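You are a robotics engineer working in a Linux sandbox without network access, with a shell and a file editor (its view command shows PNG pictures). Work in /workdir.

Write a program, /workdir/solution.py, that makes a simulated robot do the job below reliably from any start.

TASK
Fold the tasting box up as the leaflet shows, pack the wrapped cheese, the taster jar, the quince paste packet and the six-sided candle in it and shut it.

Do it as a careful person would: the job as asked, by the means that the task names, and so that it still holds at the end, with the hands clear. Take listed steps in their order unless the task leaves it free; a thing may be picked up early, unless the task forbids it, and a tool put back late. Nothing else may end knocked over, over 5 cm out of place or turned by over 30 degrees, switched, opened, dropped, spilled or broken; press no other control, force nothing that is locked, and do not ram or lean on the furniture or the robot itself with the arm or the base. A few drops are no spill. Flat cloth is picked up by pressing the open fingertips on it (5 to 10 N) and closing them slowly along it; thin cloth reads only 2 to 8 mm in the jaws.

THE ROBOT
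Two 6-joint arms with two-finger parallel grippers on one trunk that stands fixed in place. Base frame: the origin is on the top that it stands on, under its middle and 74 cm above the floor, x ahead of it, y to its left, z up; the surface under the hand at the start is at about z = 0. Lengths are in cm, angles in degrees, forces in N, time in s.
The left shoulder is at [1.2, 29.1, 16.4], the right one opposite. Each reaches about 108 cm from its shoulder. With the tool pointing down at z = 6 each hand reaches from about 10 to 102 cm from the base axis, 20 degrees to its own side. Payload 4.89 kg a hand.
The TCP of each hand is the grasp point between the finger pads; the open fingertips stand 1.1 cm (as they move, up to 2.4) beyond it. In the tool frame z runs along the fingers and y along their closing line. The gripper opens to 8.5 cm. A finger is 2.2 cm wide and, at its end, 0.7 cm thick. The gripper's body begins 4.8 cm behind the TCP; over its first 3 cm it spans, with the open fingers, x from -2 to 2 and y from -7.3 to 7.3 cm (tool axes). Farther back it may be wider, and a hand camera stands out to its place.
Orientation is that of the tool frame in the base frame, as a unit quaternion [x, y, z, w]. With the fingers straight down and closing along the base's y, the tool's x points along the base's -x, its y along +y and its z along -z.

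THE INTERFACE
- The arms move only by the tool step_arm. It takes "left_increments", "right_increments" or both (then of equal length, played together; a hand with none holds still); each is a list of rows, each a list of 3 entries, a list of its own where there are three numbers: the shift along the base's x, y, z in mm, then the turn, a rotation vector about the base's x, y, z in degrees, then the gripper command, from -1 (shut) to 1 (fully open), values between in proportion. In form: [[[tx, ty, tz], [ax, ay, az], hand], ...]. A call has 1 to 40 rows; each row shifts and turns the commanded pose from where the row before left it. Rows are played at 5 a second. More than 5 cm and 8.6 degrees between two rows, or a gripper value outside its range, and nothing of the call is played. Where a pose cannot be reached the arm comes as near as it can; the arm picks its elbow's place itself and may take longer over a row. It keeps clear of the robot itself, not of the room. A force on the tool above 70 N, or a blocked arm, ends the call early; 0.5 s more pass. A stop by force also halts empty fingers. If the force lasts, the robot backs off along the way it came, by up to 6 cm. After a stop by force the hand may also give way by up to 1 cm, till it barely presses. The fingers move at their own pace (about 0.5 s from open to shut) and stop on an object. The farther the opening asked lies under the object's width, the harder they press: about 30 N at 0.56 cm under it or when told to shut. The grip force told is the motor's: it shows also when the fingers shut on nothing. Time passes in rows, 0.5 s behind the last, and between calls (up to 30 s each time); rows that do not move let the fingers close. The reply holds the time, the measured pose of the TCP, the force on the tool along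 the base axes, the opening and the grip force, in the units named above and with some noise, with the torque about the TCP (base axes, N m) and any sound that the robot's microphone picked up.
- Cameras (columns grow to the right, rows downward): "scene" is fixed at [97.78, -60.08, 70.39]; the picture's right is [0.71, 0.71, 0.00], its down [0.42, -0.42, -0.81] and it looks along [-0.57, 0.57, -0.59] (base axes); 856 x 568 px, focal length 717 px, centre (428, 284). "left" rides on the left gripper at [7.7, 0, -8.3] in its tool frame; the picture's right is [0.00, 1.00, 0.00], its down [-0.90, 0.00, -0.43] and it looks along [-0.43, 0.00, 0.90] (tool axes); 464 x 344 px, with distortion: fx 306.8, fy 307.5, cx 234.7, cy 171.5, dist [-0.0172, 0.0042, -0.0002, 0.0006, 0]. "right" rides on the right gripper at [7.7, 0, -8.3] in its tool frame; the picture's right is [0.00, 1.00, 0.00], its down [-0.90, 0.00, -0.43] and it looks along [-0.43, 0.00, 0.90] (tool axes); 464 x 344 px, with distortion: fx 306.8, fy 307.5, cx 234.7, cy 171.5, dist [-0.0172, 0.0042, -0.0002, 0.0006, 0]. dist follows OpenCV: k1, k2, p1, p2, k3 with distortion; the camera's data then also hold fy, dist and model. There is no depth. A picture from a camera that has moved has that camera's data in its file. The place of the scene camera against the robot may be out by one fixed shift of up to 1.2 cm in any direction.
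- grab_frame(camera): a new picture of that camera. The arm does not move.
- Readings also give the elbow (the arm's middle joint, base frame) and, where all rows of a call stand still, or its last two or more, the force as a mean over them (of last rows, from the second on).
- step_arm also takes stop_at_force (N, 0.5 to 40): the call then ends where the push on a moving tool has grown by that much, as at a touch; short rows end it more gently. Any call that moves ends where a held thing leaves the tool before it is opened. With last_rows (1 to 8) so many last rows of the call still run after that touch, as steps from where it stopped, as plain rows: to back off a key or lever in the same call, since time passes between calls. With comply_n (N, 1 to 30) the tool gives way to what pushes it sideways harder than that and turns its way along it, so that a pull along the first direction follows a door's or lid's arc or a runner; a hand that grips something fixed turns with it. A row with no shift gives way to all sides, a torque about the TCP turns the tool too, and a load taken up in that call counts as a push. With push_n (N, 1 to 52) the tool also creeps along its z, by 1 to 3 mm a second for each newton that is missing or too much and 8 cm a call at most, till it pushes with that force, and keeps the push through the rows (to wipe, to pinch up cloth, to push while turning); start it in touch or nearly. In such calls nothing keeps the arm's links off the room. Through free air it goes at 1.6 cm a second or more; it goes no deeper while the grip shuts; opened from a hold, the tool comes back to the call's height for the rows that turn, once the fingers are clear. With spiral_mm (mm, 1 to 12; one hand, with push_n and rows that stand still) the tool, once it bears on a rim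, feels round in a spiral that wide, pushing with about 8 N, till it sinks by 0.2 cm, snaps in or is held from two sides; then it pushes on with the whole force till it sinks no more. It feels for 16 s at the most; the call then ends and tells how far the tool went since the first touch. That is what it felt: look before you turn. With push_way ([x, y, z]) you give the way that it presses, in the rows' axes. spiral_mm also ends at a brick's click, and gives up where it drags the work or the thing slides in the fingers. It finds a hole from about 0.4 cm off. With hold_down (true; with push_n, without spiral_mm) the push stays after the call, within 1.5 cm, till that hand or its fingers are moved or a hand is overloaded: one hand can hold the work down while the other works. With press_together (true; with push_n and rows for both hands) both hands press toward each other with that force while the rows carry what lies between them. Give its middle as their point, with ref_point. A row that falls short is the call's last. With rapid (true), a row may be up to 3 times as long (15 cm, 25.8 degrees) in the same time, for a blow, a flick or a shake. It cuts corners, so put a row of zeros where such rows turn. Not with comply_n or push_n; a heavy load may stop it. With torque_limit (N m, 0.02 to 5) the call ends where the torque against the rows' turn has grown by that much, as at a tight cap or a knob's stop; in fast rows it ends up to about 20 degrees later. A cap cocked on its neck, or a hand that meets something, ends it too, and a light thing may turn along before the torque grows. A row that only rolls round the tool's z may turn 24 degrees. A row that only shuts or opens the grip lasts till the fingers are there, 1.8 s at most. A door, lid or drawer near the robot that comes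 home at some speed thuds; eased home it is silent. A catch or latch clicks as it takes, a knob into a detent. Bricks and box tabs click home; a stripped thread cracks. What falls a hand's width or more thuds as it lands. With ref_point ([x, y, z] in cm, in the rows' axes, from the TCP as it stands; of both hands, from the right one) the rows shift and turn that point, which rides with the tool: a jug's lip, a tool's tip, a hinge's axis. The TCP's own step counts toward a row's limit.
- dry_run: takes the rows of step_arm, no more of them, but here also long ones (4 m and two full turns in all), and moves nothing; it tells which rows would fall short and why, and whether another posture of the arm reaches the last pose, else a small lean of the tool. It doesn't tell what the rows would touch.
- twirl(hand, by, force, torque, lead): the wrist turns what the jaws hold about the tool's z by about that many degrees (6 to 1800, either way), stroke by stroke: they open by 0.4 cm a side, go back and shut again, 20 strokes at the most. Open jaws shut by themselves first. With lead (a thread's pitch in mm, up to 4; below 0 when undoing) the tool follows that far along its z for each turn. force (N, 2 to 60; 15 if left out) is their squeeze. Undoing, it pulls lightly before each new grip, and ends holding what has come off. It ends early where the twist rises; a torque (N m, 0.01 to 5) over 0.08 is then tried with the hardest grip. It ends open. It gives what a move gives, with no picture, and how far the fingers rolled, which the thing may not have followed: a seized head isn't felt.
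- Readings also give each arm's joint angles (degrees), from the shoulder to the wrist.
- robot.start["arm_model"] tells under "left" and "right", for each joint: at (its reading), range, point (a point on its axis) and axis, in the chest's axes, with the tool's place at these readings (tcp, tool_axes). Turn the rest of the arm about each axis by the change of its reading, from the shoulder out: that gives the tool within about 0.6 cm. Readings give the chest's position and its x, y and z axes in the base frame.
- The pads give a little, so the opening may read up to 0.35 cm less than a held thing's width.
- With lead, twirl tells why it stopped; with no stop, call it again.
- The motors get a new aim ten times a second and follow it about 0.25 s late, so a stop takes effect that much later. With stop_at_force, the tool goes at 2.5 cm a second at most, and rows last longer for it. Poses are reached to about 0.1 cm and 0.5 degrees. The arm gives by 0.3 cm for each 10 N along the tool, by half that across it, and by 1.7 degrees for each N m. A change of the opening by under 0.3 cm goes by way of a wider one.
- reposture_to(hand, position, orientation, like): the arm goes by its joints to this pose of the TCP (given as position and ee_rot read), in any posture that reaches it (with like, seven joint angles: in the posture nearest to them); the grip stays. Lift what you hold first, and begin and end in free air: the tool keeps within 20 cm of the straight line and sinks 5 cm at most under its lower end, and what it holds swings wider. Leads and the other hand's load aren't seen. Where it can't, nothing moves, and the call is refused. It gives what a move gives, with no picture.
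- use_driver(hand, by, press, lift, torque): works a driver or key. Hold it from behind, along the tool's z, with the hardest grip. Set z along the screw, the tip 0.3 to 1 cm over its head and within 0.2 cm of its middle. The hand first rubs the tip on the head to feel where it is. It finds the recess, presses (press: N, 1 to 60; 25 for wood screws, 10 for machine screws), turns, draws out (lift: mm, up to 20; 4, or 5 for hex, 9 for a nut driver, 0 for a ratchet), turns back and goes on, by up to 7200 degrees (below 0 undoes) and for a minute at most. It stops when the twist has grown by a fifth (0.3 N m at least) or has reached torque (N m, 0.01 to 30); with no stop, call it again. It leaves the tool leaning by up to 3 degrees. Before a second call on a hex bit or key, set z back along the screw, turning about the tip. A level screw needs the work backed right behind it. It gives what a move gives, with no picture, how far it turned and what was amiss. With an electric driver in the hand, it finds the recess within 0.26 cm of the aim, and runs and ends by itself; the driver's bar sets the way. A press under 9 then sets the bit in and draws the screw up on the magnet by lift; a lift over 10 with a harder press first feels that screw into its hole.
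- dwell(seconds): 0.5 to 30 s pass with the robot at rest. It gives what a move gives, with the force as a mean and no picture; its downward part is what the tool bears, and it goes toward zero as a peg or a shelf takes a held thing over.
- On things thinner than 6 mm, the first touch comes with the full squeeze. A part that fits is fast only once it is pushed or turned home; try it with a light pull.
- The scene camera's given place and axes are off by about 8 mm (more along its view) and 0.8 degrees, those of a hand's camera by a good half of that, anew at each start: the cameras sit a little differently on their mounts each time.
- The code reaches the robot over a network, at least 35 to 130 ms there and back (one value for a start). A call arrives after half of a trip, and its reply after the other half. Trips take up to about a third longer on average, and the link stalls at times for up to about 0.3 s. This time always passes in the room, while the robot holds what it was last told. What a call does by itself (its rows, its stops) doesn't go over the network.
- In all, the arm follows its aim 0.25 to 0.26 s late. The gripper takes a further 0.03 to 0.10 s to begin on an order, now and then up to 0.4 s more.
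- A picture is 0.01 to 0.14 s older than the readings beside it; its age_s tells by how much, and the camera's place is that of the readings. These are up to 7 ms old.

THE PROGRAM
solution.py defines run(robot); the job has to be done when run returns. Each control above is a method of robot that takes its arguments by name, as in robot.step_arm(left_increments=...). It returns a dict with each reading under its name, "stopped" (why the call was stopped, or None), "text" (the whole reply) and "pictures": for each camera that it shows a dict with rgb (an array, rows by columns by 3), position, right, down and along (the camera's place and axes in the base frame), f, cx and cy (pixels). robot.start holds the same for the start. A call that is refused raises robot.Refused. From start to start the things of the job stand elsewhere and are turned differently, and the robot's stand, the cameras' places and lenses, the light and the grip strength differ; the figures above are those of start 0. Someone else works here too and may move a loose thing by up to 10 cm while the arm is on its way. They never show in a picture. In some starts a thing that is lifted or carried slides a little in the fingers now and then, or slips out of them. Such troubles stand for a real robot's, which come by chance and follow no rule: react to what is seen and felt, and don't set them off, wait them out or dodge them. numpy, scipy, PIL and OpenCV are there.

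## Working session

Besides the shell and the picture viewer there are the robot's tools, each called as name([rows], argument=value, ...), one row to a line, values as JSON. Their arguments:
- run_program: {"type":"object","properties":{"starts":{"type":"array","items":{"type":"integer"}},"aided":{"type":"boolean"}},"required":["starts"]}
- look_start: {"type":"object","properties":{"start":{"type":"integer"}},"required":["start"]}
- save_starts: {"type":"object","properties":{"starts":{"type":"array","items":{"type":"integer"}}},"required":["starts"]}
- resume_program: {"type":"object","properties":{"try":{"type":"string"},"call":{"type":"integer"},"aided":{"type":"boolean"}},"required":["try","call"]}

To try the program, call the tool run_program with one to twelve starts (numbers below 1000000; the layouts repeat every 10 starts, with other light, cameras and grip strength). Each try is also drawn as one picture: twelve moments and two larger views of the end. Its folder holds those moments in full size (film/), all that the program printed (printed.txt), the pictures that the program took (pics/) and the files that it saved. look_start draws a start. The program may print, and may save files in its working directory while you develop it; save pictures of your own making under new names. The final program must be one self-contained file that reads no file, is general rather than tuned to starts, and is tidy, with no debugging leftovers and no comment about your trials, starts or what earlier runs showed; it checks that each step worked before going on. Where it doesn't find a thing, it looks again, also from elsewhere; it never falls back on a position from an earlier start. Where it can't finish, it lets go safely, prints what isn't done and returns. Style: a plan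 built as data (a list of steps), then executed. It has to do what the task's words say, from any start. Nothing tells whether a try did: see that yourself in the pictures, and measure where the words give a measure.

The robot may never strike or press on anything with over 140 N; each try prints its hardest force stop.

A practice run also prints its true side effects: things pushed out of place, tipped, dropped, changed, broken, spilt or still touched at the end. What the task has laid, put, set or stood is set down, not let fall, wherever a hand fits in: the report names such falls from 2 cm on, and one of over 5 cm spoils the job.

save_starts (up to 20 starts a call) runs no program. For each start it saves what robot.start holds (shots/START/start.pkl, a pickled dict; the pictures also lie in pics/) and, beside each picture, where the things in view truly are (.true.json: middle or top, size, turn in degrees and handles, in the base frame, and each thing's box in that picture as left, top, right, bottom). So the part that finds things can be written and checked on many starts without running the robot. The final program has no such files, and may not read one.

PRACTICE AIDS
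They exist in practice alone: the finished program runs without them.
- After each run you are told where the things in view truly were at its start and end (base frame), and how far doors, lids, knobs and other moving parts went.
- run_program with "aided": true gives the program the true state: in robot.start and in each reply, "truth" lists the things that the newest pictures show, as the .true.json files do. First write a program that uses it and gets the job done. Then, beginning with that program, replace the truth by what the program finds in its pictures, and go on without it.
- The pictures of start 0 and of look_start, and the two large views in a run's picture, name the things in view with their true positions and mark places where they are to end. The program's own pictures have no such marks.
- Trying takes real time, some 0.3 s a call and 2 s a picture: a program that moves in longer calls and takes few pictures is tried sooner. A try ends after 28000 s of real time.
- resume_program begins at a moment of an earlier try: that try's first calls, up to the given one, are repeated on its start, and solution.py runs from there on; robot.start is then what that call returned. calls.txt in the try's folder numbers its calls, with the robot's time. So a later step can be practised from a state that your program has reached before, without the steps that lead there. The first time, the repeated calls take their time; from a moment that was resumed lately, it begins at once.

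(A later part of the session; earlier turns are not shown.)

```bash
cd /workdir && head -290 src/g_*.py
```

```text
# ---------------------------------------------------------------- doing the job

SPREADS = {'base': 4, 'back wall': 10, 'lid': 8, 'flap': 8}        # how far resting angles may be off; others: 3
DRAG = .68                                                         # the blank follows a fingertip on it by this share


class Job:
    """The robot at work: looking, getting about, and what the steps have in common."""

    def __init__(self, robot):
        self.robot, self.arms, self.room = robot, Arms(robot), Room()
        self.fixes = {camera: np.zeros(6) for camera in CAMERAS}
        self.in_touch = set()

    # ---- getting about

    def balls_of(self, hand):
        return arm_balls(hand, [self.arms.pose(hand)])[0]

    def clear_at(self, hand, poses, second=None):
        """How clear an arm would be at some poses of all that is known, and of the second arm's balls."""
        B, clear = self.room.clear_at(hand, poses, self.room.slabs(self.room.things, box=True))
        return clear if second is None else np.fmin(clear, apart(B, second))

    def travel(self, hand, goal):
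        """Takes a hand to a pose through free air; tells whether there was a way."""
        for _ in range(3):
            start = self.arms.pose(hand)
            if np.linalg.norm(start.p - goal.p) < .4 and np.linalg.norm(start.R - goal.R) < .03:
                break
            for room in (2.2, 1., .2):
                path = self.room.route(hand, start, goal, self.balls_of(other(hand)), max(start.w, goal.w), room)
                if path is not None:
                    break
            else:
                return False
            q = np.vstack([np.linspace(a, b, 2 + int(np.abs(b - a).max() / 6))[1:] for a, b in zip(path, path[1:])])
            with suppress(OutOfReach):
                self.arms.go(hand, *(Pose(p, R, goal.w) for p, R in zip(*tool_at(hand, q))), speed=4.5, still=2)
            self.arms.settle(hand)
        if self.arms.aim[hand].w != goal.w:
            self.arms.shift(hand, 0, goal.w, still=2)
        return np.linalg.norm(self.arms.pose(hand).p - goal.p) < .4

    def make_way(self, hand, poses, swept=()):
        """Moves an arm aside, if need be, so that the other hand can go to some poses and sweep some slabs."""
        q = np.array([joints(other(hand), pose.p, pose.R) for pose in (self.arms.pose(other(hand)), *poses)])
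        q = q[np.isfinite(q).all(1)]
        q = np.vstack([q[:1], *(np.linspace(a, b, 6)[1:] for a, b in zip(q, q[1:]))])
        wanted = balls(other(hand), q, np.full(len(q), OPEN))
        here = self.balls_of(hand)
        if apart(wanted, here).min() > 4 and (slab_gap(here, swept) - RADII)[2:].min() > 2:
            return
        now = joints(hand, *self.arms.pose(hand)[:2])
        q = np.array([(a, b, c, b + c, 90, np.clip(now[5], -150, 150)) for a in range(-135, 136, 15) for b in (-45, -30, -15, 0, 15) for c in (70, 90, 110, 125)])
        B, clear = self.room.clearance(hand, q, np.full(len(q), OPEN), [*self.room.slabs(box=True), *swept])
        between = apart(B[:, None], wanted).min(1)
        cost = (np.linalg.norm((q - now)[:, :3], axis=1) - 8 * np.minimum(between, 14) - 40 * np.minimum(between, 2)
                + 999 * ((clear < 3) | (B[:, -1, 2] < 22)))
        if not any(self.travel(hand, Pose(*tool_at(hand, q[i]), self.arms.aim[hand].w)) for i in np.argsort(cost)[[0, 1, 3, 7, 15]]):
            raise NoWay(f'the {hand} arm cannot make way')

    def bring(self, goals, stay=None):
        """Takes hands to poses in free air; an arm that is in the way moves aside, unless it has to stay."""
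        left = dict(goals)
        for _ in range(3):
            for hand in [*left, *left]:
                if hand in left and self.travel(hand, left[hand]):
                    del left[hand]
            if not left:
                return
            hand = next(iter(left))
            if other(hand) == stay:
                break
            self.make_way(other(hand), [moved(left[hand], 8 * UP), left[hand]])
            left = {hand: goals[hand], **goals}
        raise NoWay('there is no way for the arms')

    def get_to(self, hand, pose, *later, swept=()):
        """Takes one hand to a pose, with the other arm out of the way of that and of some later ones, if it can."""
        with suppress(NoWay):
            self.make_way(other(hand), [pose, *later], swept)
            self.bring({hand: pose})
            return True
        return False

    def clearest(self, hand, poses, second=None):
        """The first of some poses that is well clear."""
        return poses[np.minimum(self.clear_at(hand, poses, second), 2.4).argmax()]

    def above(self, hand, pose, heights, second=None):
        return self.clearest(hand, [moved(pose, height * UP) for height in heights], second)

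    def go(self, hand, *way, **options):
        """Moves along poses of the box's frame."""
        return self.arms.go(hand, *(placed(self.room.place, pose) for pose in way), **options)

    def tip(self, hand):
        pose = self.arms.pose(hand)
        return take(self.room.place, pose.p + tip_length(pose.w) * pose.R[:, 2])

    def force(self, hand):
        return self.arms.force(hand) @ turn(self.room.place[2])

    def let_go(self, *hands):
        """Lifts hands off the box, and on to where their cameras overlook it."""
        for hand in hands:
            if hand in self.in_touch:
                self.arms.back_off(hand, 7 * UP)
                self.in_touch.remove(hand)
            self.arms.settle(hand)
            self.travel(hand, self.above(hand, self.arms.aim[hand], (10, 6, 3, 0), self.balls_of(other(hand))))

    def retreat(self):
        """After trouble: sets down what is held, opens the fingers a little and draws them back along themselves."""
        for hand in HANDS:
            pose, grips = self.arms.pose(hand), self.arms.last[hand + '_grasp_force'] > 5
            if hand not in self.in_touch and pose.p[2] < 32:
                self.arms.settle(hand)
                if grips and pose.w > 3:
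                    self.arms.go(hand, moved(self.arms.aim[hand], -pose.p[2] * UP), speed=.5, still=0, stop_at_force=4)
                self.arms.shift(hand, 0, min(OPEN, pose.w + 1.5) if grips and pose.w > .15 else None)
                self.arms.back_off(hand, -6 * pose.R[:, 2])
        self.let_go(*HANDS)

    # ---- looking

    def look(self, *cameras):
        poses = {hand: self.arms.pose(hand) for hand in HANDS}
        return [View(camera, self.robot.grab_frame(camera=camera)['pictures'][camera], poses, self.fixes) for camera in cameras]

    def look_at(self, hand, point, azimuth, height=31):
        """A view of a point by a hand's camera, as near as can be from the side of an azimuth."""
        hows = np.array(list(product((0, 20, 35), range(-180, 180, 20), range(-120, 121, 20))))
        poses = [leaning(point + height * UP + 11 * heading(azimuth + side) + height * sind(lean) * heading(azimuth + towards),
                         lean, azimuth + towards, side - towards, OPEN) for lean, towards, side in hows]
        cost = 3 * hows[:, 0] + np.abs(hows[:, 2]) + 999 * (self.clear_at(hand, poses) < 3)
        for i in np.argsort(cost)[:31:10]:
            if cost[i] < 999 and self.get_to(hand, poses[i]):
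                return self.look(hand)
        return []

    def look_round(self, azimuths):
        """Views from high up, with the hands turned to each of some azimuths."""
        views = []
        for azimuth in azimuths:
            self.bring({hand: Pose(np.array([34, 27, 45]) * MIRROR[hand], tool(-UP, -heading(azimuth) * MIRROR[hand]), OPEN)
                        for hand in HANDS})
            views += self.look(*HANDS)
        return views + self.look('scene')

    def search(self, views, pattern, cell, yaws, near=None, within=13, taken=()):
        """The score and place of a pattern, near a place or anywhere on the table, but not at places that are taken."""
        def allowed(spots):
            off = np.linalg.norm(spots[..., None, :] - barred[:, :2], axis=-1) - barred[:, 2]
            return (self.room.inside(spots) > -1) & (off > 1.5).all(-1)

        barred = np.vstack([FEET, *((x, y, 2.5) for x, y, _ in taken)])
        middle, half = self.room.table
        middle, half = (middle, np.abs(turn(middle[2])[:2, :2]) @ half) if near is None else (near, within)
        return match(views, pattern, np.column_stack([middle[:2] - half, middle[:2] + half]).ravel(), cell, yaws, allowed)

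    def find_leaflet(self, views):
        score, place = self.search(views, leaflet_pattern(), 1, range(0, 360, 4))
        if score > .3:
            self.room.set_leaflet(self.search(views, leaflet_pattern(), .5, place[2] + np.arange(-6, 7), place, 3)[1])
        return score > .3

    def find_thing(self, name, views, near=None):
        """Looks for a thing away from the other ones; tells whether it was found."""
        thing, room = THINGS[name], self.room
        others = [place for known, place in {**room.things, **room.packed_places()}.items() if known != name]
        place = self.search(views, thing_pattern(thing, .25), .5, np.arange(0, thing.period, 15), near, 13, others)[1]
        place = self.search(views, thing_pattern(thing, .1), .1, place[2] + np.arange(-12, 13, 3) * (thing.period > 15), place, 1)[1]
        found = self.search(views, thing_pattern(thing, .1, 0), .1, place[2:], place, .2)[0] > .56
        if found:
            room.things[name] = place
        return found

    def survey(self):
        """Finds the table and all on it, and sets the cameras' mounts right by the blank's outline."""
        room = self.room
        views = self.look('scene')
        self.arms.play({hand: [self.above(hand, moved(self.arms.aim[hand], -self.arms.aim[hand].p[2] * UP), (45, 40, 35))] for hand in HANDS})
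        for azimuths in ((90, 20, -50, -125, -175), (-150, -90, -15, 55, 120)):
            views += self.look_round(azimuths)
            room.set_table(*find_table(views))
            score, place = self.search(views, box_pattern({}), 1, range(-180, 180, 4))
            if score < .5:
                continue
            room.place = fit_box(views, place, {}, {}, (2, 1, .5, .3), CAMERAS).place
            if all([self.find_leaflet(views)] + [self.find_thing(name, views) for name in ('candle', 'cheese', 'quince paste', 'jar')]):
                break
        if room.place is None:
            raise Trouble('the box was not found')
        for hand, (y, side) in product(HANDS, ((-8, 80), (22, -80))):
            point = put(room.place, y * Y)
            home = SHOULDER * MIRROR[hand] - point
            views += self.look_at(hand, point, np.degrees(np.arctan2(home[1], home[0])) + side)
        room.place = fit_box(views, room.place, {}, {}, (1, .5, .3, .3), CAMERAS).place

    def measure(self, views, unsure):
        """Fits the box's place and angles to some views; tells whether they show enough of it."""
        room = self.room
        loose = {name: SPREADS.get(name, 3) for name in [*room.angles, *unsure, *['base'] * ('back wall' in room.angles)]
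                 if name in unsure or name not in room.locked}
        place, angles = search_box(views, room.inside, room.place, room.angles, loose, unsure)
        fit = fit_box(views, place, angles, loose)
        if fit.share < .25 or fit.count < 30 or max(fit.doubt['x'], fit.doubt['y'], fit.doubt['yaw'] / 4) > .15:
            return False
        room.place, room.angles = fit.place, fit.angles
        return True

    def locate(self, unsure=(), near=None):
        """Finds the box's place and angles anew; hands that are free look from elsewhere if need be."""
        views = self.look(*CAMERAS)
        for hand, azimuth in [(None, 0), *product([hand for hand in HANDS if not self.in_touch], (90, 270))]:
            views += self.look_at(hand, put(self.room.place, 5 * Y), azimuth) if hand else []
            if self.measure(views, list(unsure)):
                break
        else:
            raise Trouble('the box cannot be seen well enough')
        if near is not None and np.abs((self.room.place - near) * [1, 1, .4]).max() > 1.5:
            raise Trouble('the box has moved')

    # ---- what the steps have in common

    def take_up(self, step, choice):
        """Brings the hands near to where a step begins and finds the box from there."""
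        place, hand, second = self.room.place, choice.hand, other(choice.hand)
        way = [placed(place, pose) for pose in choice.ways[0]]
        if choice.helps[0]:
            seat = placed(place, choice.helps[0][0])
            seats = [moved(seat, height * UP) for height in ((8, 6, 4, 2) if seat.p[2] < 9 else (0, 3))]
        else:
            self.make_way(second, way)
            seat, seats = self.arms.pose(second), [self.arms.pose(second)]
        poses = [moved(way[0], height * UP) for height in (12, 8, 4, 0)]
        seated, *hovering = arm_balls(second, [seat, *seats])
        clear = np.minimum(np.minimum(self.clear_at(second, seats)[:, None], self.clear_at(hand, poses, seated)),
                           [self.clear_at(hand, poses, some) for some in hovering])
        i, j = np.unravel_index(np.minimum(clear, 2.4).argmax(), clear.shape)
        goals = {second: seats[i], hand: poses[j]}
        self.bring(goals)
        self.locate(near=place)
        self.bring(goals)

    def hold_down(self, hand, seat):
        self.go(hand, moved(seat, 1.4 * UP))
        if not self.arms.touch(hand, -2.5 * UP):
            raise Trouble('the holding hand felt no card')
        self.in_touch.add(hand)
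        self.arms.press(hand, -UP, 48, hold_down=True, comply_n=2)

    def feel_table(self, hand, pose):
        """The height to ask of fingertips, now just over a pose, so that they brush the table."""
        self.arms.touch(hand, placed(self.room.place, moved(pose, -.4 * UP)).p - self.arms.aim[hand].p)
        floor = self.tip(hand)[2] - .06
        if floor < -.2:
            self.go(hand, pose, still=3)
            floor = -self.tip(hand)[2]
        return floor

    def skim(self, hand, pose, inward):
        """Comes up to the card's edge, which a pose just touches, clear of the table: fingertips would judder on it."""
        self.go(hand, *(moved(pose, up * UP - out * inward) for out, up in ((.7, .17), (.1, .17), (.1, .08), (.1, 0))), speed=.3)

    def bear_on(self, hand, pose, inward, load):
        """Presses fingers on the card's edge, which a pose just touches; gives how far past it they aim."""
        depth = load / 35
        for _ in range(7):
            self.go(hand, moved(pose, depth * inward), speed=CREEP, still=3)
            lack = load + self.force(hand) @ inward
            if -.17 * load < lack < .1 * load:
                return depth
            depth += min(.3, (lack + .5) / 30)
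        raise Trouble("the fingers did not get a purchase on the card's edge")

    # ---- moving the box and the things

    def drag(self, hand, grip, place, move, what, lift=0.):
        """Pinches an upright edge of something at a place and makes a move with it."""
        self.arms.go(hand, placed(place, grip), speed=1.5)
        self.arms.shift(hand, 0, 0, still=4)
        if not .1 < self.arms.width(hand) < 1:
            raise Trouble(f'the fingers missed {what}')
        way = [placed(place + t * move, moved(grip, lift * UP, 0)) for t in steps(0, 1, .04)]
        self.arms.go(hand, *way, moved(way[-1], -lift * UP), speed=1, still=2)
```

```bash
cd /workdir && tail -n +291 src/g_*.py
```

```text
        self.arms.shift(hand, 0, grip.w, still=2)

    def stroke(self, goal):
        """Slides the box towards a goal: by a side wall, or by a fingertip on it while it is flat."""
        room = self.room
        walls = [side for side in (RIGHT, LEFT) if room.angles.get(f'{SIDE_NAME[side]} side', 0) > 70]
        move = goal - room.place
        if walls:
            grips = [leaning((side * 9.3, y, 3.4), lean, *how, 2.4) for lean in (0, 20, 38) for side in walls
                     for y in (0, -5, 5) for how in product((90, 270), (0, 180))]
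            grips = [way[0] for way in sparing([[moved(grip, up * UP) for up in (0, 4, 8, 12)] for grip in grips], [room.angles])]
        else:
            grips = [leaning((0, y, CARD), lean, *how) for lean in (5, 22, 40) for y in (0, 5)
                     for how in product(range(0, 360, 45), range(0, 360, 90))]
            move = move * [1, 1, 0] * min(1 / DRAG, 14 / np.linalg.norm(move[:2]))
        hand, grip, part = room.best_stroke(grips, room.place, move, box_slabs(NOWHERE, room.angles), room.slabs())
        place, move = room.place, part * move
        if not part or not self.get_to(hand, self.above(hand, placed(place, grip), (14, 10, 7)),
                                       *(placed(place + t * move, moved(grip, up * UP)) for t in (0, .5, 1) for up in (0, 12))):
            raise Trouble('no hand can slide the box')
        self.locate(near=place)
        self.bring({hand: placed(room.place, moved(grip, 7 * UP))})
        if walls:
            self.drag(hand, grip, room.place, move, 'the side wall')
        else:
            self.go(hand, moved(grip, 1.4 * UP))
            self.arms.touch(hand, -2.5 * UP)
            self.arms.press(hand, -UP, 12)
            self.arms.shift(hand, move, speed=.8, push_n=12, push_way=[0, 0, -1])
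        room.place = room.place + move * (1 if walls else DRAG)
        self.in_touch.add(hand)
        self.let_go(hand)
        self.locate()

    def slide(self, goal):
        room = self.room
        for name in compress(list(room.things), room.in_the_way(goal[None])[0]):
            self.park(name, goal)
        for _ in range(7):
            left = (goal - room.place) * [1, 1, .4 if room.angles else 0]
            if np.abs(left).max() < .8:
                break
            self.stroke(goal)

    def move_leaflet(self, goal):
        """Carries the leaflet by its top edge, just over the table."""
        room = self.room
        for _ in range(6):
            self.find_leaflet(self.look(*CAMERAS) + self.look_at(HANDS[int(room.leaflet[1] < 0)], put(room.leaflet, 14 * UP - 4 * Y), room.leaflet[2] - 90))
            place = room.leaflet
            if np.abs((goal - place) * [1, 1, .2]).max() < 2.5:
                return
            hand, grip, part, lift = room.leaflet_stroke(goal)
            move = part * (goal - place)
            later = [placed(place + t * move, grip) for t in (0, .5, 1)]
            swept = [slab for t in steps(0, 1, .1) for up in (0, lift) for slab in leaflet_slabs(place + t * move, up)]
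            if not part or not self.get_to(hand, placed(place, moved(grip, 7 * UP)), *later, swept=swept):
                break
            try:
                self.drag(hand, grip, place, move, 'the leaflet', lift)
                self.arms.back_off(hand, 7 * UP)
                room.set_leaflet(place + move)
            except Trouble as trouble:
                print(trouble)
                self.retreat()
        raise Trouble('the leaflet cannot be moved')

    def make_room(self, works):
        """Moves the leaflet aside so that something works; tells whether there was such a place for it."""
        room = self.room
        goal = room.leaflet_aside(works)
        if goal is not None:
            room.leaflet_home = room.leaflet if room.leaflet_home is None else room.leaflet_home
            self.move_leaflet(goal)
        return goal is not None

    def room_for(self, step):
        """Moves the leaflet aside if that gives the box a place for a step; tells whether it did."""
        room = self.room
        with room.supposing(GONE):
            places, need = room.good_places(step)
        places, box = room.random.permutation(places)[:300], Footprint(outlines([room.angles]))

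        def works():
            return (box.free(room.place, places, room.fixed_circles()) & room.suits(step, places, need)).any()

        return len(places) > 0 and self.make_room(works)

    def reach_for(self, name, goals, grips):
        """Brings a hand over a thing and sees it from there; gives the hand, its grip, the thing's place and a goal."""
        room, period, sure = self.room, THINGS[name].period, False
        for _ in range(4):
            for hand, grip, start, goal in room.carries(name, goals, grips)[:5]:
                wide = placed(start, moved(grip, w=OPEN))
                overs = [moved(wide, height * unit(UP - slant * wide.R[:, 2])) for slant in (3, 1, 0) for height in (15, 12, 10)]
                if self.get_to(hand, self.clearest(hand, overs),
                               *(placed(place, moved(grip, up * UP)) for place in (start, goal) for up in (0, 12))):
                    break
            else:
                return None
            seen = self.find_thing(name, self.look(hand), start) or sure
            if not seen:
                self.seek(name)
            sure = np.linalg.norm((room.things[name] - start)[:2]) < 1.5
            if seen and sure:
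                spin = (room.things[name][2] - start[2] + period / 2) % period - period / 2
                return hand, grip, np.array([*room.things[name][:2], start[2] + spin]), goal
        raise Trouble(f'the {name} does not stay put')

    def carry(self, name, goals, grips):
        """Takes a thing to one of some goals; tells whether a hand could reach both."""
        room, arms = self.room, self.arms
        found = self.reach_for(name, goals, grips)
        if not found:
            return False
        hand, grip, place, goal = found
        wide, tight = moved(grip, w=min(OPEN, grip.w + 2)), moved(grip, w=grip.w - 1)
        arms.go(hand, placed(place, moved(wide, 6 * UP)))
        if arms.go(hand, placed(place, wide), speed=.5, stop_at_force=6):
            raise Trouble(f'the fingers came down on something by the {name}')
        arms.go(hand, placed(place, tight), still=4)
        del room.things[name]
        try:
            self.check_held(hand, name, grip.w)
            arms.shift(hand, 8 * UP)
            self.check_held(hand, name, grip.w)
            arrived = self.travel(hand, placed(goal, moved(tight, 8 * UP)))
            self.check_held(hand, name, grip.w)
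            if not arrived or not self.set_down(hand, goal, tight):
                self.bring({hand: placed(place, moved(tight, 8 * UP))})
                self.set_down(hand, place, tight)
            else:
                place = goal
            arms.shift(hand, 0, grip.w + 1, still=3)
            arms.back_off(hand, 8 * UP)
        finally:
            room.things[name] = place
        return place is goal

    def set_down(self, hand, place, grip):
        """Lowers a held thing till it touches; tells whether it got down to the table or the tray's floor."""
        if self.arms.go(hand, placed(place, moved(grip, 1.8 * UP)), speed=.5, still=0, stop_at_force=5):
            return False
        self.arms.touch(hand, -2.5 * UP)
        return True

    def check_held(self, hand, name, width):
        if abs(self.arms.width(hand) - width) > .75:
            raise Trouble(f'the {name} is not in the fingers')

    def seek(self, name):
        """Looks for a thing that is not where it was, from farther and farther off."""
        room = self.room
        near = room.things.get(name)
        if near is not None:
            hand = HANDS[int(near[1] < 0)]
            if self.find_thing(name, self.look_at(hand, near * [1, 1, 0], 180, 36) + self.look('scene'), near):
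                return
        if not self.find_thing(name, self.look_round((90, 20, -50, -125))):
            raise Trouble(f'the {name} was not found')

    def park(self, name, goal, hands=HANDS):
        """Sets a thing down out of the box's way, where one of some hands can take it again upright."""
        room, grips = self.room, all_grasps(name)

        def works():
            goals = room.free_places(name, goal, hands)
            return len(goals) and room.carries(name, goals, grips)

        if not (works() or self.make_room(works)) or not self.carry(name, room.free_places(name, goal, hands), grips):
            raise Trouble(f'the {name} cannot be moved to a better place')

    def pack(self, name, slots):
        room, upright = self.room, [grasp(name, roll=roll) for roll in (0, 180)]
        if name not in room.things:
            self.seek(name)
        goals = np.array([[*put(room.place, slot * [1, 1, 0])[:2], room.place[2] + slot[2]] for slot in slots])
        if not self.carry(name, goals, upright):
            self.park(name, room.place, [hand for hand in HANDS if room.clear_at(hand, [placed(goal, upright[0]) for goal in goals], room.slabs())[1].max() > TIGHT])
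            if not self.carry(name, goals, upright):
                raise Trouble(f'no hand can pack the {name}')
        hand = min(HANDS, key=lambda hand: np.linalg.norm(self.arms.pose(hand).p - goals[0] * [1, 1, 0]))
        self.let_go(hand)
        if not self.find_thing(name, self.look(hand), goals[0]):
            self.seek(name)
        spot = take(room.place, room.things[name] * [1, 1, 0])
        if np.abs(spot).max() < 7:
            room.packed[name] = spot
            del room.things[name]

    def arrange(self, coming):
        """The way to do the next step; the box is slid and things are put aside if they have to be."""
        room, step, slides = self.room, coming[0], 0
        for _ in range(10):
            loose = [name for name in room.things if name != getattr(step, 'thing', None)]
            choice, bare = room.choose(step, loose), room.choose(step, [])
            afresh = not slides and room.failures in (2, 4)
            if afresh or not slides and (not bare or bare.score < ROOMY) or not bare and slides < 3:
                slides += 1
                goal = room.better_place(coming, 4 * afresh)
                if goal is not None:
                    self.slide(goal)
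                elif not bare and self.room_for(step):
                    slides = 0
            elif choice:
                return choice
            elif bare and loose:
                self.park(min(loose, key=lambda name: (room.choose(step, [name]) or (0,))[0]), room.place)
        raise Trouble('there is no room for it')

    def do(self, coming):
        """Does the first of the coming steps and checks it; tells whether it came off in a few tries."""
        step, known = coming[0], True
        for self.room.failures in range(7):
            try:
                if not known:
                    self.retreat()
                    self.locate(step.accepts)
                step.do(self, self.arrange(coming))
                self.locate(step.accepts)
                if step.done(self.room):
                    return True
                print(f'{step.name}: it did not stay')
                known = True
            except Trouble as trouble:
                print(f'{step.name}: {trouble}')
                known = False
        return False


def run(robot):
    angles = {}
    for step in PLAN:
        step.prepare(angles)
        angles = step.after
    job, coming = Job(robot), list(PLAN)
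    try:
        job.survey()
        while coming and job.do(coming):
            del coming[0]
        if job.room.leaflet_home is not None and not coming:
            job.move_leaflet(job.room.leaflet_home)
    except (Trouble, robot.Refused) as trouble:
        print(trouble)
    if coming:
        job.retreat()
        print('Not done: ' + '; '.join(step.name for step in coming))
```

```bash
cd /workdir && cat src/d_*.py
```

```text
# ---------------------------------------------------------------- seeing

CAMERAS = (*HANDS, 'scene')


def ramp(value, low, high):
    return np.clip((value - low) / (high - low), 0, 1)


def tints(rgb):
    """Red against green and green against blue, free of brightness."""
    log = np.log(rgb + 6)
    return log[..., 0] - log[..., 1], log[..., 1] - log[..., 2]


def like_card(rgb):
    a, b = tints(rgb)
    return ramp(a, .03, .11) * ramp(a, .62, .48) * ramp(b, .1, .2) * ramp(b, .85, .65)


def like_table(rgb):
    a, b = tints(rgb)
    return ramp(a, -.14, -.24) * ramp(b, .22, .14) * ramp(b, -.3, -.2)


def like_background(rgb):
    a, b = tints(rgb)
    return ramp(a + np.minimum(b, 0), -.04, -.14)


def like_paper(rgb):
    a, b = tints(rgb)
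    return ramp(a, -.14, -.06) * ramp(a, .2, .12) * ramp(b, -.14, -.05) * ramp(b, .32, .2) * ramp(rgb[..., 1], 45, 70)


def like_red(rgb):
    a, b = tints(rgb)
    return ramp(a - b, .1, .35) * ramp(a, .15, .3)


def like_yellow(rgb):
    a, b = tints(rgb)
    return ramp(a, -.12, -.02) * ramp(b, .2, .35) * ramp(b - 1.5 * a, .08, .26) * ramp(rgb[..., 0], 45, 85)


def like_thing(rgb):
    return 1 - like_background(rgb)


LOOKS = {'white': like_paper, 'red': like_red, 'yellow': like_yellow}


class View:
    """A picture, its camera and the robot's own parts that hide something in it."""

    def __init__(self, camera, picture, poses, fixes):
        self.camera, self.fixes = camera, fixes
        self.rgb = picture['rgb'].astype(np.float32)
        self.position = np.array(picture['position'], float)
        self.axes = np.column_stack([picture[name] for name in ('right', 'down', 'along')])
        self.focal = np.array([picture['f'], picture.get('fy', picture['f'])])
        self.centre = np.array([picture['cx'], picture['cy']])
        self.dist = picture.get('dist', np.zeros(5))
        coarse = np.dstack(np.meshgrid(*(np.arange(2, n + 2, 4) for n in self.rgb.shape[1::-1])))
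        self.rays = np.dstack([(coarse - self.centre) / self.focal, np.ones(coarse.shape[:2])]) @ self.axes.T
        self.depth = first_hit(self.position, self.rays, robot_balls(poses, camera))

    @property
    def eye(self):
        return self.position + self.axes @ self.fixes[self.camera][:3]

    def project(self, points):
        """Pixels of points, and whether they lie in the picture."""
        axes = self.axes @ Rotation.from_rotvec(self.fixes[self.camera][3:], degrees=True).as_matrix()
        d = (points - self.eye) @ axes
        x, y = np.clip(np.moveaxis(d[..., :2] / np.maximum(d[..., 2:], .1), -1, 0), -1.5, 1.5)
        k1, k2, p1, p2, k3 = self.dist
        r = x * x + y * y
        s = 1 + r * (k1 + r * (k2 + r * k3))
        pixels = self.centre + self.focal * np.stack([x * s + 2 * p1 * x * y + p2 * (r + 2 * x * x),
                                                      y * s + 2 * p2 * x * y + p1 * (r + 2 * y * y)], -1)
        return pixels, (d[..., 2] > 3) & ((pixels > 4) & (pixels < np.array(self.rgb.shape[1::-1]) - 5)).all(-1)

    def colours(self, pixels):
        return np.stack([map_coordinates(self.rgb[..., c], [pixels[..., 1], pixels[..., 0]], order=1, mode='nearest')
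                         for c in range(3)], -1)

    def shows(self, points):
        """Pixels of points, and whether nothing of the robot is in the way."""
        pixels, seen = self.project(points)
        column, row = (pixels[seen] // 4).astype(int).T
        seen[seen] = self.depth[row, column] > np.linalg.norm(points[seen] - self.eye, axis=-1)
        return pixels, seen


def robot_balls(poses, camera):
    """The balls (x, y, z, radius) of the robot that may be in a camera's way."""
    parts = [MAST]
    for hand, pose in poses.items():
        some = np.column_stack([arm_balls(hand, [pose])[0], RADII])
        parts.append(np.vstack([some[LINKS], some[-8:]]) if hand == camera else some)
    return np.vstack(parts)


def first_hit(eye, rays, parts):
    """How far each ray goes from the eye before it meets one of the balls."""
    middles = parts[:, :3] - eye
    along = rays / np.linalg.norm(rays, axis=-1, keepdims=True) @ middles.T
    hit = (dot(middles, middles) - along ** 2 < (parts[:, 3] + .2) ** 2) & (along > 0)
    return np.where(hit, along, np.inf).min(-1)


def border(outline, spacing=.7):
    """Points along a convex outline, each with its outward normal."""
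    outline, found = np.asarray(outline, float), []
    for a, b in zip(outline, np.roll(outline, -1, 0)):
        normal = unit([b[1] - a[1], a[0] - b[0]])
        normal *= np.sign(normal @ (a - outline.mean(0)))
        n = max(1, round(np.linalg.norm(b - a) / spacing))
        found += [[*(a + (b - a) * (k + .5) / n), 0, *normal, 0] for k in range(n)]
    return np.array(found)


BORDERS = [border(panel.outline) for panel in PANELS.values()]
EDGE_PANEL = np.repeat(np.arange(len(PANELS)), [len(some) for some in BORDERS])
EDGE_POINT, EDGE_NORMAL = np.split(np.vstack(BORDERS), 2, 1)
EDGE_POINT[(EDGE_POINT[:, 1] < -20.7) & (np.abs(np.abs(EDGE_POINT[:, 0]) - 5) < 1.7), 1] -= .28      # the tabs
BLOOM = .45                                 # pixels by which bright card spreads over the dark table


def carried(frames, panels, points):
    """Points of the flat blank, each taken along by its panel."""
    R, t = (np.array([frames[name][i] for name in PANELS])[panels] for i in (0, 1))
    return (R @ points[..., None])[..., 0] + t


def silhouette(frames, eye):
    """The box's outline as an eye sees it: panels, points of the blank, and points just outside of them."""
    at = carried(frames, EDGE_PANEL, EDGE_POINT)
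    up, out = (carried(frames, EDGE_PANEL, EDGE_POINT + d) - at for d in (UP, EDGE_NORMAL))
    ray = at + up * CARD / 2 - eye
    upper = (dot(up, ray) < 0) != (dot(out, ray) < 0)
    at = at + up * CARD * upper[:, None]
    away = np.cross(np.cross(up, out), ray)
    away *= np.sign(dot(away, out + up * np.where(upper, 1, -1)[:, None]))[:, None]
    away /= np.linalg.norm(away, axis=1, keepdims=True)
    free = np.ones(len(at), bool)
    for name, edge in zip(PANELS, BORDERS):
        R, t = frames[name]
        origin, rays = (eye - t) @ R, (at + .2 * away - eye) @ R
        hit = origin + rays * ((CARD / 2 - origin[2]) / rays[:, 2:])
        free &= (hit @ edge[:, 3:].T - dot(edge[:, :3], edge[:, 3:])).max(1) > .12
    return EDGE_PANEL[free], (EDGE_POINT + UP * CARD * upper[:, None])[free], (at + away / 2)[free]


def find_edges(view, frames, reach):
    """Where the picture has the box's outline, looking `reach` cm to both sides of the expected one."""
    panels, points, beside = silhouette(frames, view.eye)
    at = carried(frames, panels, points)
    pixels, seen = view.shows(at)
    panels, points, at, beside, pixels = (a[seen] for a in (panels, points, at, beside, pixels))
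    normals = view.project(beside)[0] - pixels
    scale = 2 * np.linalg.norm(normals, axis=1, keepdims=True)
    normals *= 2 / scale
    far = int(np.clip(reach * scale.max(initial=0), 2, 40))
    s = np.arange(-far - 4, far + 5)
    colours = view.colours(pixels[:, None] + s[:, None] * normals[:, None])
    card, back, s = like_card(colours), like_background(colours), s[4:-4]
    fit = np.minimum(card[:, :-8] + card[:, 1:-7] + card[:, 2:-6], back[:, 6:-2] + back[:, 7:-1] + back[:, 8:]) / 3
    step = colours[:, 3:-5, 0] - colours[:, 5:-3, 0]
    fit = (fit > .6) * (np.abs(s) <= reach * scale + 2) * np.maximum(step, 0) / (1 + np.abs(s) / (reach * scale + 2))
    found, pixels = fit.max(1) > 6, pixels + s[fit.argmax(1), None] * normals
    colours = view.colours(pixels[:, None] + np.arange(-3.5, 3.6, .5)[:, None] * normals[:, None])
    warmth = colours @ [1, -.6, -.2]
    inner, outer = warmth[:, :3].mean(1, keepdims=True), warmth[:, -3:].mean(1, keepdims=True)
    offset = ((warmth[:, 3:-3] - outer) / np.maximum(inner - outer, 1)).sum(1) / 2 - 2.25
    found &= np.abs(offset) < 1.5
    return [a[found] for a in (panels, points, pixels + (offset[:, None] - BLOOM) * normals, normals, scale[:, 0])], len(found)


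Fit = namedtuple('Fit', 'place angles doubt share count')
MOUNT_ERROR = {'left': [.3] * 3 + [.35] * 3, 'right': [.3] * 3 + [.35] * 3, 'scene': [.6] * 3 + [.6] * 3}


def fit_box(views, place, angles, loose, reaches=(1.2, .6, .3), cameras=()):
    """Fits the box's place, the `loose` angles (name: spread) and the `cameras`' mounts to the outline in views."""
    fixes = views[0].fixes
    prior = np.concatenate([place, [angles.get(name, 0) for name in loose], np.zeros(6 * len(cameras))])
    spread = np.concatenate([[3, 3, 10], list(loose.values())] + [MOUNT_ERROR[name] for name in cameras])
    x = np.concatenate([prior[:3 + len(loose)]] + [fixes[name] for name in cameras])

    def frames_of(x):
        fixes.update(zip(cameras, x[3 + len(loose):].reshape(-1, 6)))
        return panel_frames(x[:3], {**angles, **dict(zip(loose, x[3:]))})

    def misses(x):
        frames = frames_of(x)
        return np.concatenate([dot(view.project(carried(frames, panels, points))[0] - pixels, normals)
                               / np.hypot(1, .06 * scale) for view, (panels, points, pixels, normals, scale) in edges])

    for reach in reaches:
        edges, expected = zip(*(find_edges(view, frames_of(x), reach) for view in views))
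        edges = list(zip(views, edges))
        for width in (1 + 5 * reach, .5 + 3 * reach, .5 + reach):
            miss = misses(x)
            slope = np.column_stack([(misses(x + d) - miss) / .01 for d in .01 * np.eye(len(x))])
            weighed = slope.T / (1 + (miss / width) ** 2) ** 2 / 3
            spreads = np.linalg.inv(weighed @ slope + np.diag(spread ** -2.))
            x = x - spreads @ (weighed @ miss + (x - prior) / spread ** 2)
    good = int((np.abs(misses(x)) < 1.5).sum())
    doubt = np.sqrt(np.diag(spreads))
    return Fit(x[:3], {**angles, **dict(zip(loose, x[3:]))}, dict(zip(['x', 'y', 'yaw', *loose], doubt)),
               good / max(1, sum(expected)), good)


def card_evidence(view, inside):
    """The picture at a quarter of its size: 1 for card over the table, -1 for bare table, else 0."""
    rgb = cv2.resize(view.rgb, view.depth.shape[::-1], interpolation=cv2.INTER_AREA)
    ground = view.position - view.rays * view.position[2] / np.minimum(view.rays[..., 2:], -.01)
    return (like_card(rgb) * (inside(ground) > 1.5) - like_table(rgb)) * np.isinf(view.depth)


def search_box(views, inside, place, angles, loose, unsure):
    """Shifts the box and bends its `loose` panels till they cover the card in the views; `unsure` ones may be anywhere."""
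    evidence = [card_evidence(view, inside) for view in views]
    prior = np.array([*place, *(angles.get(name, 0) for name in loose)], float)
    spread = np.array([3, 3, 10, *(40 if name in unsure else size for name, size in loose.items())])
    cuts = np.cumsum([len(some) for some in BORDERS])[:-1]

    def merit(x):
        frames = panel_frames(x[:3], {**angles, **dict(zip(loose, x[3:]))})
        points, total = carried(frames, EDGE_PANEL, EDGE_POINT + UP * CARD / 2), 0
        for view, chart in zip(views, evidence):
            mask = np.zeros(chart.shape, np.uint8)
            for outline in np.split(np.int32(view.project(points)[0] * 4 - 6), cuts):
                cv2.fillPoly(mask, [outline], 1, shift=4)
            total += chart[mask > 0].sum()
        return total - 8 * (((x - prior) / spread) ** 2).sum()

    x, axes = prior, np.diag([1, 1, 2] + [5] * len(loose))
    best = merit(x)
    for size in (4, 2, 1, .5):
        moves = [sign * size * axis for axis in axes for sign in (1, -1)]
        moves += [k * axes[3 + list(loose).index(name)] for name in unsure for k in range(-27, 16, 3) if size > 1]
        for _ in range(6):
            before = best
            for move in moves:
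                if (x + move)[3:].min(initial=0) > -60 and (tried := merit(x + move)) > best:
                    best, x = tried, x + move
            if best == before:
                break
    return x[:3], {**angles, **dict(zip(loose, x[3:]))}


def plan_view(views, like, z, xs, ys):
    """A level plane as the views show it: 1 where it looks alike, -1 where not, 0 where it is not seen."""
    points = np.dstack([*np.meshgrid(xs, ys, indexing='ij'), np.full((len(xs), len(ys)), z)])
    total, weight = np.zeros(points.shape[:2]), np.full(points.shape[:2], .02)
    for view in views:
        pixels, seen = view.shows(points)
        near = (50 / np.linalg.norm(points[seen] - view.eye, axis=-1)) ** 2
        total[seen] += near * (2 * like(view.colours(pixels[seen])) - 1)
        weight[seen] += near
    return total / weight


def match(views, pattern, area, cell, yaws, allowed):
    """The best place in an area (x0, x1, y0, y1) for a pattern: layers of look, height, points and weight."""
    half = int(max(np.linalg.norm(points, axis=1).max() for _, _, points, _ in pattern) / cell) + 2
    xs, ys = (np.arange(a - half * cell, b + (half + 1) * cell, cell) for a, b in (area[:2], area[2:]))
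    planes = {key: plan_view(views, *key, xs, ys) for key in {layer[:2] for layer in pattern}}
    spots = np.dstack(np.meshgrid(xs[half:-half], ys[half:-half], indexing='ij'))
    barred = 9 * ~allowed(spots)
    best = -np.inf, None
    for yaw in yaws:
        score = 0
        for like, z, points, weight in pattern:
            kernel = np.zeros((2 * half + 1,) * 2)
            np.add.at(kernel, tuple(np.rint(points @ turn(yaw)[:2, :2].T / cell).astype(int).T + half), weight / len(points))
            score = score + cv2.filter2D(planes[like, z], -1, kernel)[half:-half, half:-half]
        score = score - barred
        if score.max() > best[0]:
            best = score.max(), np.array([*spots[score >= score.max()][0], yaw])
    return best


def band(outlines, low, high, cell):
    """Points that lie from `low` to `high` outside of some convex outlines (under 0: inside)."""
    corners = np.vstack(outlines)
    points = np.dstack(np.meshgrid(*(np.arange(a - high, b + high, cell) for a, b in
                                     zip(corners.min(0), corners.max(0))))).reshape(-1, 2)
    edges = [border(outline, 99) for outline in outlines]
    out = np.min([(points @ e[:, 3:5].T - dot(e[:, :3], e[:, 3:])).max(1) for e in edges], 0)
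    return points[(out >= low) & (out <= high)]


def box_pattern(angles):
    lying = [corners[:, :2] for corners in panel_corners(angles).values() if corners[:, 2].max() < 2.5]
    return [(like_card, .2, band(lying, -99, .1, 1), .6), (like_card, .2, band(lying, .6, 3.5, 1), -.4)]


def leaflet_pattern():
    half, across = BOARD_WIDTH / 2, np.arange(-20.5, 21)
    pattern = [(like_table, 0, np.array([(x, BOARD_EDGE[1] - y) for x in across for y in (1, 2)]), .15)]
    for up in (1, 8, 15, 22, 28.5):
        _, y, z = BOARD_EDGE + BOARD_UP * up
        pattern += [(like_paper, z, np.array([(x, y) for x in across]), .11),
                    (like_paper, z, np.array([(s * (half + x), y) for s in (1, -1) for x in (1, 2, 3)]), -.04)]
    _, y, z = BOARD_EDGE + BOARD_UP * (BOARD_LENGTH + 2)
    return pattern + [(like_paper, z, np.array([(x, y) for x in across]), -.1)]


def thing_pattern(thing, cell, shape=1.):
    """The colours of a thing's top and, with the weight `shape`, its outline against the table."""
    outline, middle, rim = [thing.outline], LOOKS[thing.middle], LOOKS[thing.rim]
    return [(like_thing, thing.height / 2, band(outline, -9, -.1, cell), .3 * shape),
            (like_thing, thing.height / 2, band(outline, .2, 1.1, cell), -.4 * shape),
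            (middle, thing.height, band(outline, -9, -1, cell), .35),
            (rim, thing.height - .3, band(outline, -.45, -.05, cell), .35),
            (rim, thing.height * .7, band(outline, .3, 1.1, cell), -.3)]


def find_table(views):
    """The table's top as a rectangle: its place and half sizes."""
    xs, ys = np.arange(-45, 100, .5), np.arange(-100, 100, .5)
    top = cv2.morphologyEx(np.uint8(plan_view(views, like_table, 0, xs, ys) > .1), cv2.MORPH_OPEN, np.ones((7, 7)))
    _, labels, stats, _ = cv2.connectedComponentsWithStats(top)
    big = stats[:, cv2.CC_STAT_AREA] > .08 * top.sum()
    i, j = np.nonzero(top * big[labels])
    middle, size, yaw = cv2.minAreaRect(np.float32(np.column_stack([xs[i], ys[j]])))
    return np.array([*middle, yaw]), np.array(size) / 2 + .7
```

```bash
cd /workdir && cat dev/wrap.py dev/mk.py dev/ed.py dev/lg.sh dev/mocks.sh; ls; ls runs 2>/dev/null | tail -15
```

```text
# ================================================================ DEV WRAPPER
import pickle, time, traceback, inspect
np.set_printoptions(precision=2, suppress=True, linewidth=200)
TN = {'cheese': 'wrapped cheese', 'jar': 'taster jar', 'quince paste': 'quince paste packet', 'candle': 'six-sided candle'}
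PN = {n: 'tasting box ' + n.replace('wing', 'lid wing').replace('flap', 'lid flap') for n in PANELS if n != 'base'}
AB = {n: ''.join(w[0] for w in n.split()) if ' ' in n else n for n in PANELS}
def fl(v, d=1): return '(' + ','.join(f'{x:.{d}f}' for x in v) + ')'
class Spy:
    def __init__(s, robot, n=0):
        s.r, s.start, s.Refused, s.n, s.grabs, s.T, s.job, s.old = robot, robot.start, robot.Refused, n, 0, {}, None, {}
        s.f = open('log.txt', 'w'); s.clock = robot.start.get('clock', 0); s.eat(robot.start)
    def log(s, *a): say(*a, file=s.f, flush=True)
    def eat(s, r):
        s.clock = r.get('clock', s.clock)
        for o in r.get('truth') or []: s.T[o['name']] = dict(o, n=s.n)
    def angles(s, age=1e9): return {n: s.T[t]['now'] for n, t in PN.items() if t in s.T and 'now' in s.T[t] and s.n - s.T[t]['n'] <= age}
    def place(s):
        b = s.T.get('tasting box')
        if not b: return None
        A, B = [(0, 0)], [b['centre'][:2]]
        for n, at in (('front wall', (0, FRONT_Y)), ('back wall', (0, BACK_Y)), ('right side', (SIDE_X, 0)), ('left side', (-SIDE_X, 0))):
            if PN[n] in s.T and s.T[PN[n]]['n'] == b['n'] and 'pivot' in s.T[PN[n]]: A.append(at); B.append(s.T[PN[n]]['pivot'][:2])
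        if len(A) < 3: return np.array([*b['centre'][:2], b['yaw']])
        A, B = np.array(A) @ [1, 1j], np.array(B) @ [1, 1j]; z = ((B - B.mean()) * np.conj(A - A.mean())).sum(); z /= abs(z); c = B.mean() - z * A.mean()
        return np.array([c.real, c.imag, np.degrees(np.angle(z))])
    def grab_frame(s, **k):
        r = s.r.grab_frame(**k); s.n += 1; s.grabs += 1; s.eat(r); return r
    def step_arm(s, **k):
        r = s.r.step_arm(**k); s.n += 1; s.eat(r); P = s.place(); P = np.zeros(3) if P is None else P
        who = [f'{f.function}' for f in inspect.stack(0)[1:8] if f.function not in ('play', 'go', 'shift', 'run', 'do', '<genexpr>')][:2]
        t = f'{s.n} {s.clock:.0f}s {"<".join(who)}'
        for h in HANDS:
            R = Rotation.from_quat(r[h + '_ee_rot']).as_matrix(); w = max(0, r[h + '_grip_width']); F = np.array(r[h + '_ft_force']) @ turn(P[2])
            if h + '_increments' in k: t += f' {h[0].upper()}{len(k[h + "_increments"])} tip{fl(take(P, np.array(r[h + "_position"]) + tip_length(w) * R[:, 2]), 2)} w{w:.2f} F{fl(F, 0)}'
            elif np.abs(F).max() > 3: t += f' {h[0]}F{fl(F, 0)}'
        now = {n: round(a) for n, a in s.angles().items()}; now['at'] = fl(P); now['tilt'] = s.T.get('tasting box', {}).get('tilt')
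        for n, tn in {**TN, 'leaflet': 'leaflet'}.items():
            if tn in s.T: now[n] = fl([*s.T[tn]['centre'], s.T[tn]['yaw']]) + (f'tilt{s.T[tn]["tilt"]}' if s.T[tn].get('tilt') else '')
        t += ' | ' + ' '.join(f'{AB.get(n, n)}={a}' for n, a in now.items() if s.old.get(n, 0) != a); s.old = now
        s.log(t, ('STOP ' + r['stopped'][:110]) if r['stopped'] else '', ' '.join(re.findall(r'heard: (.*)', r['text']) + re.findall(r'row \d+: [^;]*; short by [^;)]*', r['text'])))
        return r
class Dev(Job):
    records = []
    def look(s, *cameras):
        first = s.robot.grabs; views = Job.look(s, *cameras)
        for i, v in enumerate(views): v.tag = (first + i, v.camera, {h: tuple(s.arms.pose(h)) for h in HANDS})
        return views
    def state(s): 
        r = s.room
        return dict(n=s.robot.n, table=r.table, fence=r.fence, leaflet=r.leaflet, place=r.place, angles=dict(r.angles), things=dict(r.things), packed=dict(r.packed), leaflet_home=r.leaflet_home, locked=set(r.locked), fixes=dict(s.fixes))
    def record(s, kind, views, **k):
        s.records.append(dict(kind=kind, views=[v.tag for v in views], state=s.state(), T=dict(s.robot.T), true=(s.robot.place(), s.robot.angles()), **k))
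        pickle.dump(s.records, open('records.pkl', 'wb'))
    def measure(s, views, unsure):
        s.record('measure', views, unsure=list(unsure)); t = time.process_time(); ok = Job.measure(s, views, unsure); S, r = s.robot, s.room
        P, A = S.place(), S.angles(3)
        if P is None: S.log('   SEE', ok, fl(r.place, 2), {AB[n]: round(a) for n, a in r.angles.items()}); return ok
        e = r.place - P; e[2] = wrap(e[2]); bad = {n: r.angles[n] - A[n] for n in r.angles if n in A and abs(r.angles[n] - A[n]) > 4}
        S.log(f'   SEE#{len(s.records) - 1}', ok, 'err', fl(e, 2), ' '.join(f'{AB[n]}:{r.angles[n]:.0f}/{A[n]:.0f}' for n in bad), f'base {r.angles.get("base", 0):.0f} cpu {time.process_time() - t:.1f}')
        if HELP and (not ok or np.abs(e * [1, 1, .3]).max() > .35 or any(abs(b) > 20 and n in unsure for n, b in bad.items())):
            S.log('   HELPED'); r.place = r.place - e; r.angles.update({n: A[n] for n in [*r.angles, *unsure] if n in A}); return True
        return ok
    def find_thing(s, name, views, near=None):
        s.record('thing', views, name=name, near=near); ok = Job.find_thing(s, name, views, near); o = s.robot.T.get(TN[name])
        if o:
            P = np.array([*o['centre'][:2], o['yaw'] + 90 * (name == 'quince paste')]); p = THINGS[name].period; e = s.room.things.get(name, P + 99) - P; e[2] = (e[2] + p / 2) % p - p / 2
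            s.robot.log(f'   THING#{len(s.records) - 1}', name, ok, 'err', fl(e, 2))
            if HELP and np.abs(e * [1, 1, .04 * (p > 15)]).max() > .5: s.robot.log('   HELPED'); s.room.things[name] = P; return True
        return ok
    def find_leaflet(s, views):
        s.record('leaflet', views); ok = Job.find_leaflet(s, views); L = s.room.leaflet
        s.robot.log('   LEAFLET', ok, L is not None and fl(L)); return ok
    def arrange(s, coming):
        s.tries += 1
        if s.tries > 4: raise KeyboardInterrupt
        t = time.process_time(); c = Job.arrange(s, coming); s.robot.log(f'   CHOICE {c.hand} {c.how} {c.score:.1f} cpu {time.process_time() - t:.0f}'); return c
    def retreat(s):
        s.robot.log('   RETREAT'); s.troubles = getattr(s, 'troubles', 0) + 1
        if s.troubles > TROUBLES: raise KeyboardInterrupt
        Job.retreat(s)
    def do(s, coming):
        i = len(PLAN) - len(coming); s.robot.log(f'== {i} {coming[0].name} at call {s.robot.n}'); s.record('step', [], i=i)
        if i >= UPTO: raise KeyboardInterrupt
        s.tries = 0; return Job.do(s, coming)
    def survey(s):
        if not STATE: return Job.survey(s)
        for k, v in STATE.items():
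            if k in vars(s.room): setattr(s.room, k, v)
        s.fixes.update(STATE['fixes']); s.room.set_leaflet(s.room.leaflet)
        if FIRST > 5: s.room.locked = set(RollFront.leaves); s.room.angles.update(RollFront.leaves)
PlainJob, plain_run, say, SPIES = Job, run, print, []
def print(*a): say(*a); SPIES[0].log('   PRINT', *a)
def run(robot):
    S = Spy(robot, STATE['n'] if STATE else 0); angles = {}; SPIES.append(S)
    for step in PLAN: step.prepare(angles); angles = step.after
    job, coming = Dev(S), PLAN[FIRST:]
    try:
        job.survey()
        while coming and job.do(coming): del coming[0]
        if job.room.leaflet_home is not None and not coming: job.move_leaflet(job.room.leaflet_home)
    except KeyboardInterrupt: pass
    except Exception: S.log(traceback.format_exc()); print('EXC')
    S.log('LEFT', len(coming)); print('left', len(coming), 'clock', S.clock)
"""mk.py [HELP=1] [UPTO=n] [TROUBLES=n] [from=runs/NNN_startK:step] -> solution.py with the dev wrapper; mk.py final -> plain."""
import sys,glob,pickle,numpy as np
src=''.join(open(f).read() for f in sorted(glob.glob('/workdir/src/*.py')))
if sys.argv[1:]==['final']: open('/workdir/solution.py','w').write(src); sys.exit()
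o=dict(HELP='0',UPTO='99',TROUBLES='7',FIRST='0',STATE='None'); o.update(a.split('=',1) for a in sys.argv[1:])
if 'from' in o:
    d,i=o.pop('from').split(':'); r=[r for r in pickle.load(open(f'/workdir/runs/{d}/records.pkl','rb')) if r['kind']=='step' and r['i']==int(i)][0]
    np.set_printoptions(precision=5); o['STATE']=repr(r['state']).replace('array(','np.array('); o['FIRST']=i; print('resume at call',r['state']['n'])
extra=open(o.pop('extra')).read() if 'extra' in o else ''
open('/workdir/solution.py','w').write(src+open('/workdir/dev/wrap.py').read()+''.join(f'{k} = {v}\n' for k,v in o.items())+extra)
def sub(f,a,b,n=1):
    import glob
    f=glob.glob(f'/workdir/src/{f}*.py')[0] if '/' not in f else f
    s=open(f).read(); assert s.count(a)>=1,(f,a); open(f,'w').write(s.replace(a,b) if n==0 else s.replace(a,b,n))
def between(f,a,b,new):
    import glob
    f=glob.glob(f'/workdir/src/{f}*.py')[0] if '/' not in f else f
    s=open(f).read(); i=s.index(a); j=s.index(b,i+1) if b else len(s); open(f,'w').write(s[:i]+new+s[j:])
#!/bin/bash
# lg.sh RUN fromstep [tostep]: log without the travel lines
awk -v a="$2" -v b="${3:-$2}" '/^== /{s=$2} (s>=a && s<=b)' /workdir/runs/$1/log.txt | sed 's/STOP stopped in row \([0-9]*\).*as much as was asked.*/TOUCH\1/; s/ base 0 cpu.*//; s/-0\([,)]\)/0\1/g' | sed -E "s/ (cheese|jar|quince paste|candle)=\([^)]*\)/${TH:+&}/g" | grep -v -E "${X:-^[0-9]+ [0-9]+s travel.*\| *$}" | cut -c1-${W:-190}
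#!/bin/bash
# mocks.sh K...: two at a time -> /tmp/mock_K.txt
cd /workdir; echo "$@" | tr ' ' '\n' | xargs -P2 -I{} sh -c 'V=1 python3 dev/mock1.py {} > /tmp/mock_{}.txt 2>&1'
dev
pics
runs
shots
solution.py
src
start0
v
052_start5
052_start8
053_start0
053_start5
053_start8
054_start20
054_start21
054_start22
054_start23
054_start24
054_start25
054_start26
054_start27
054_start28
054_start29
```

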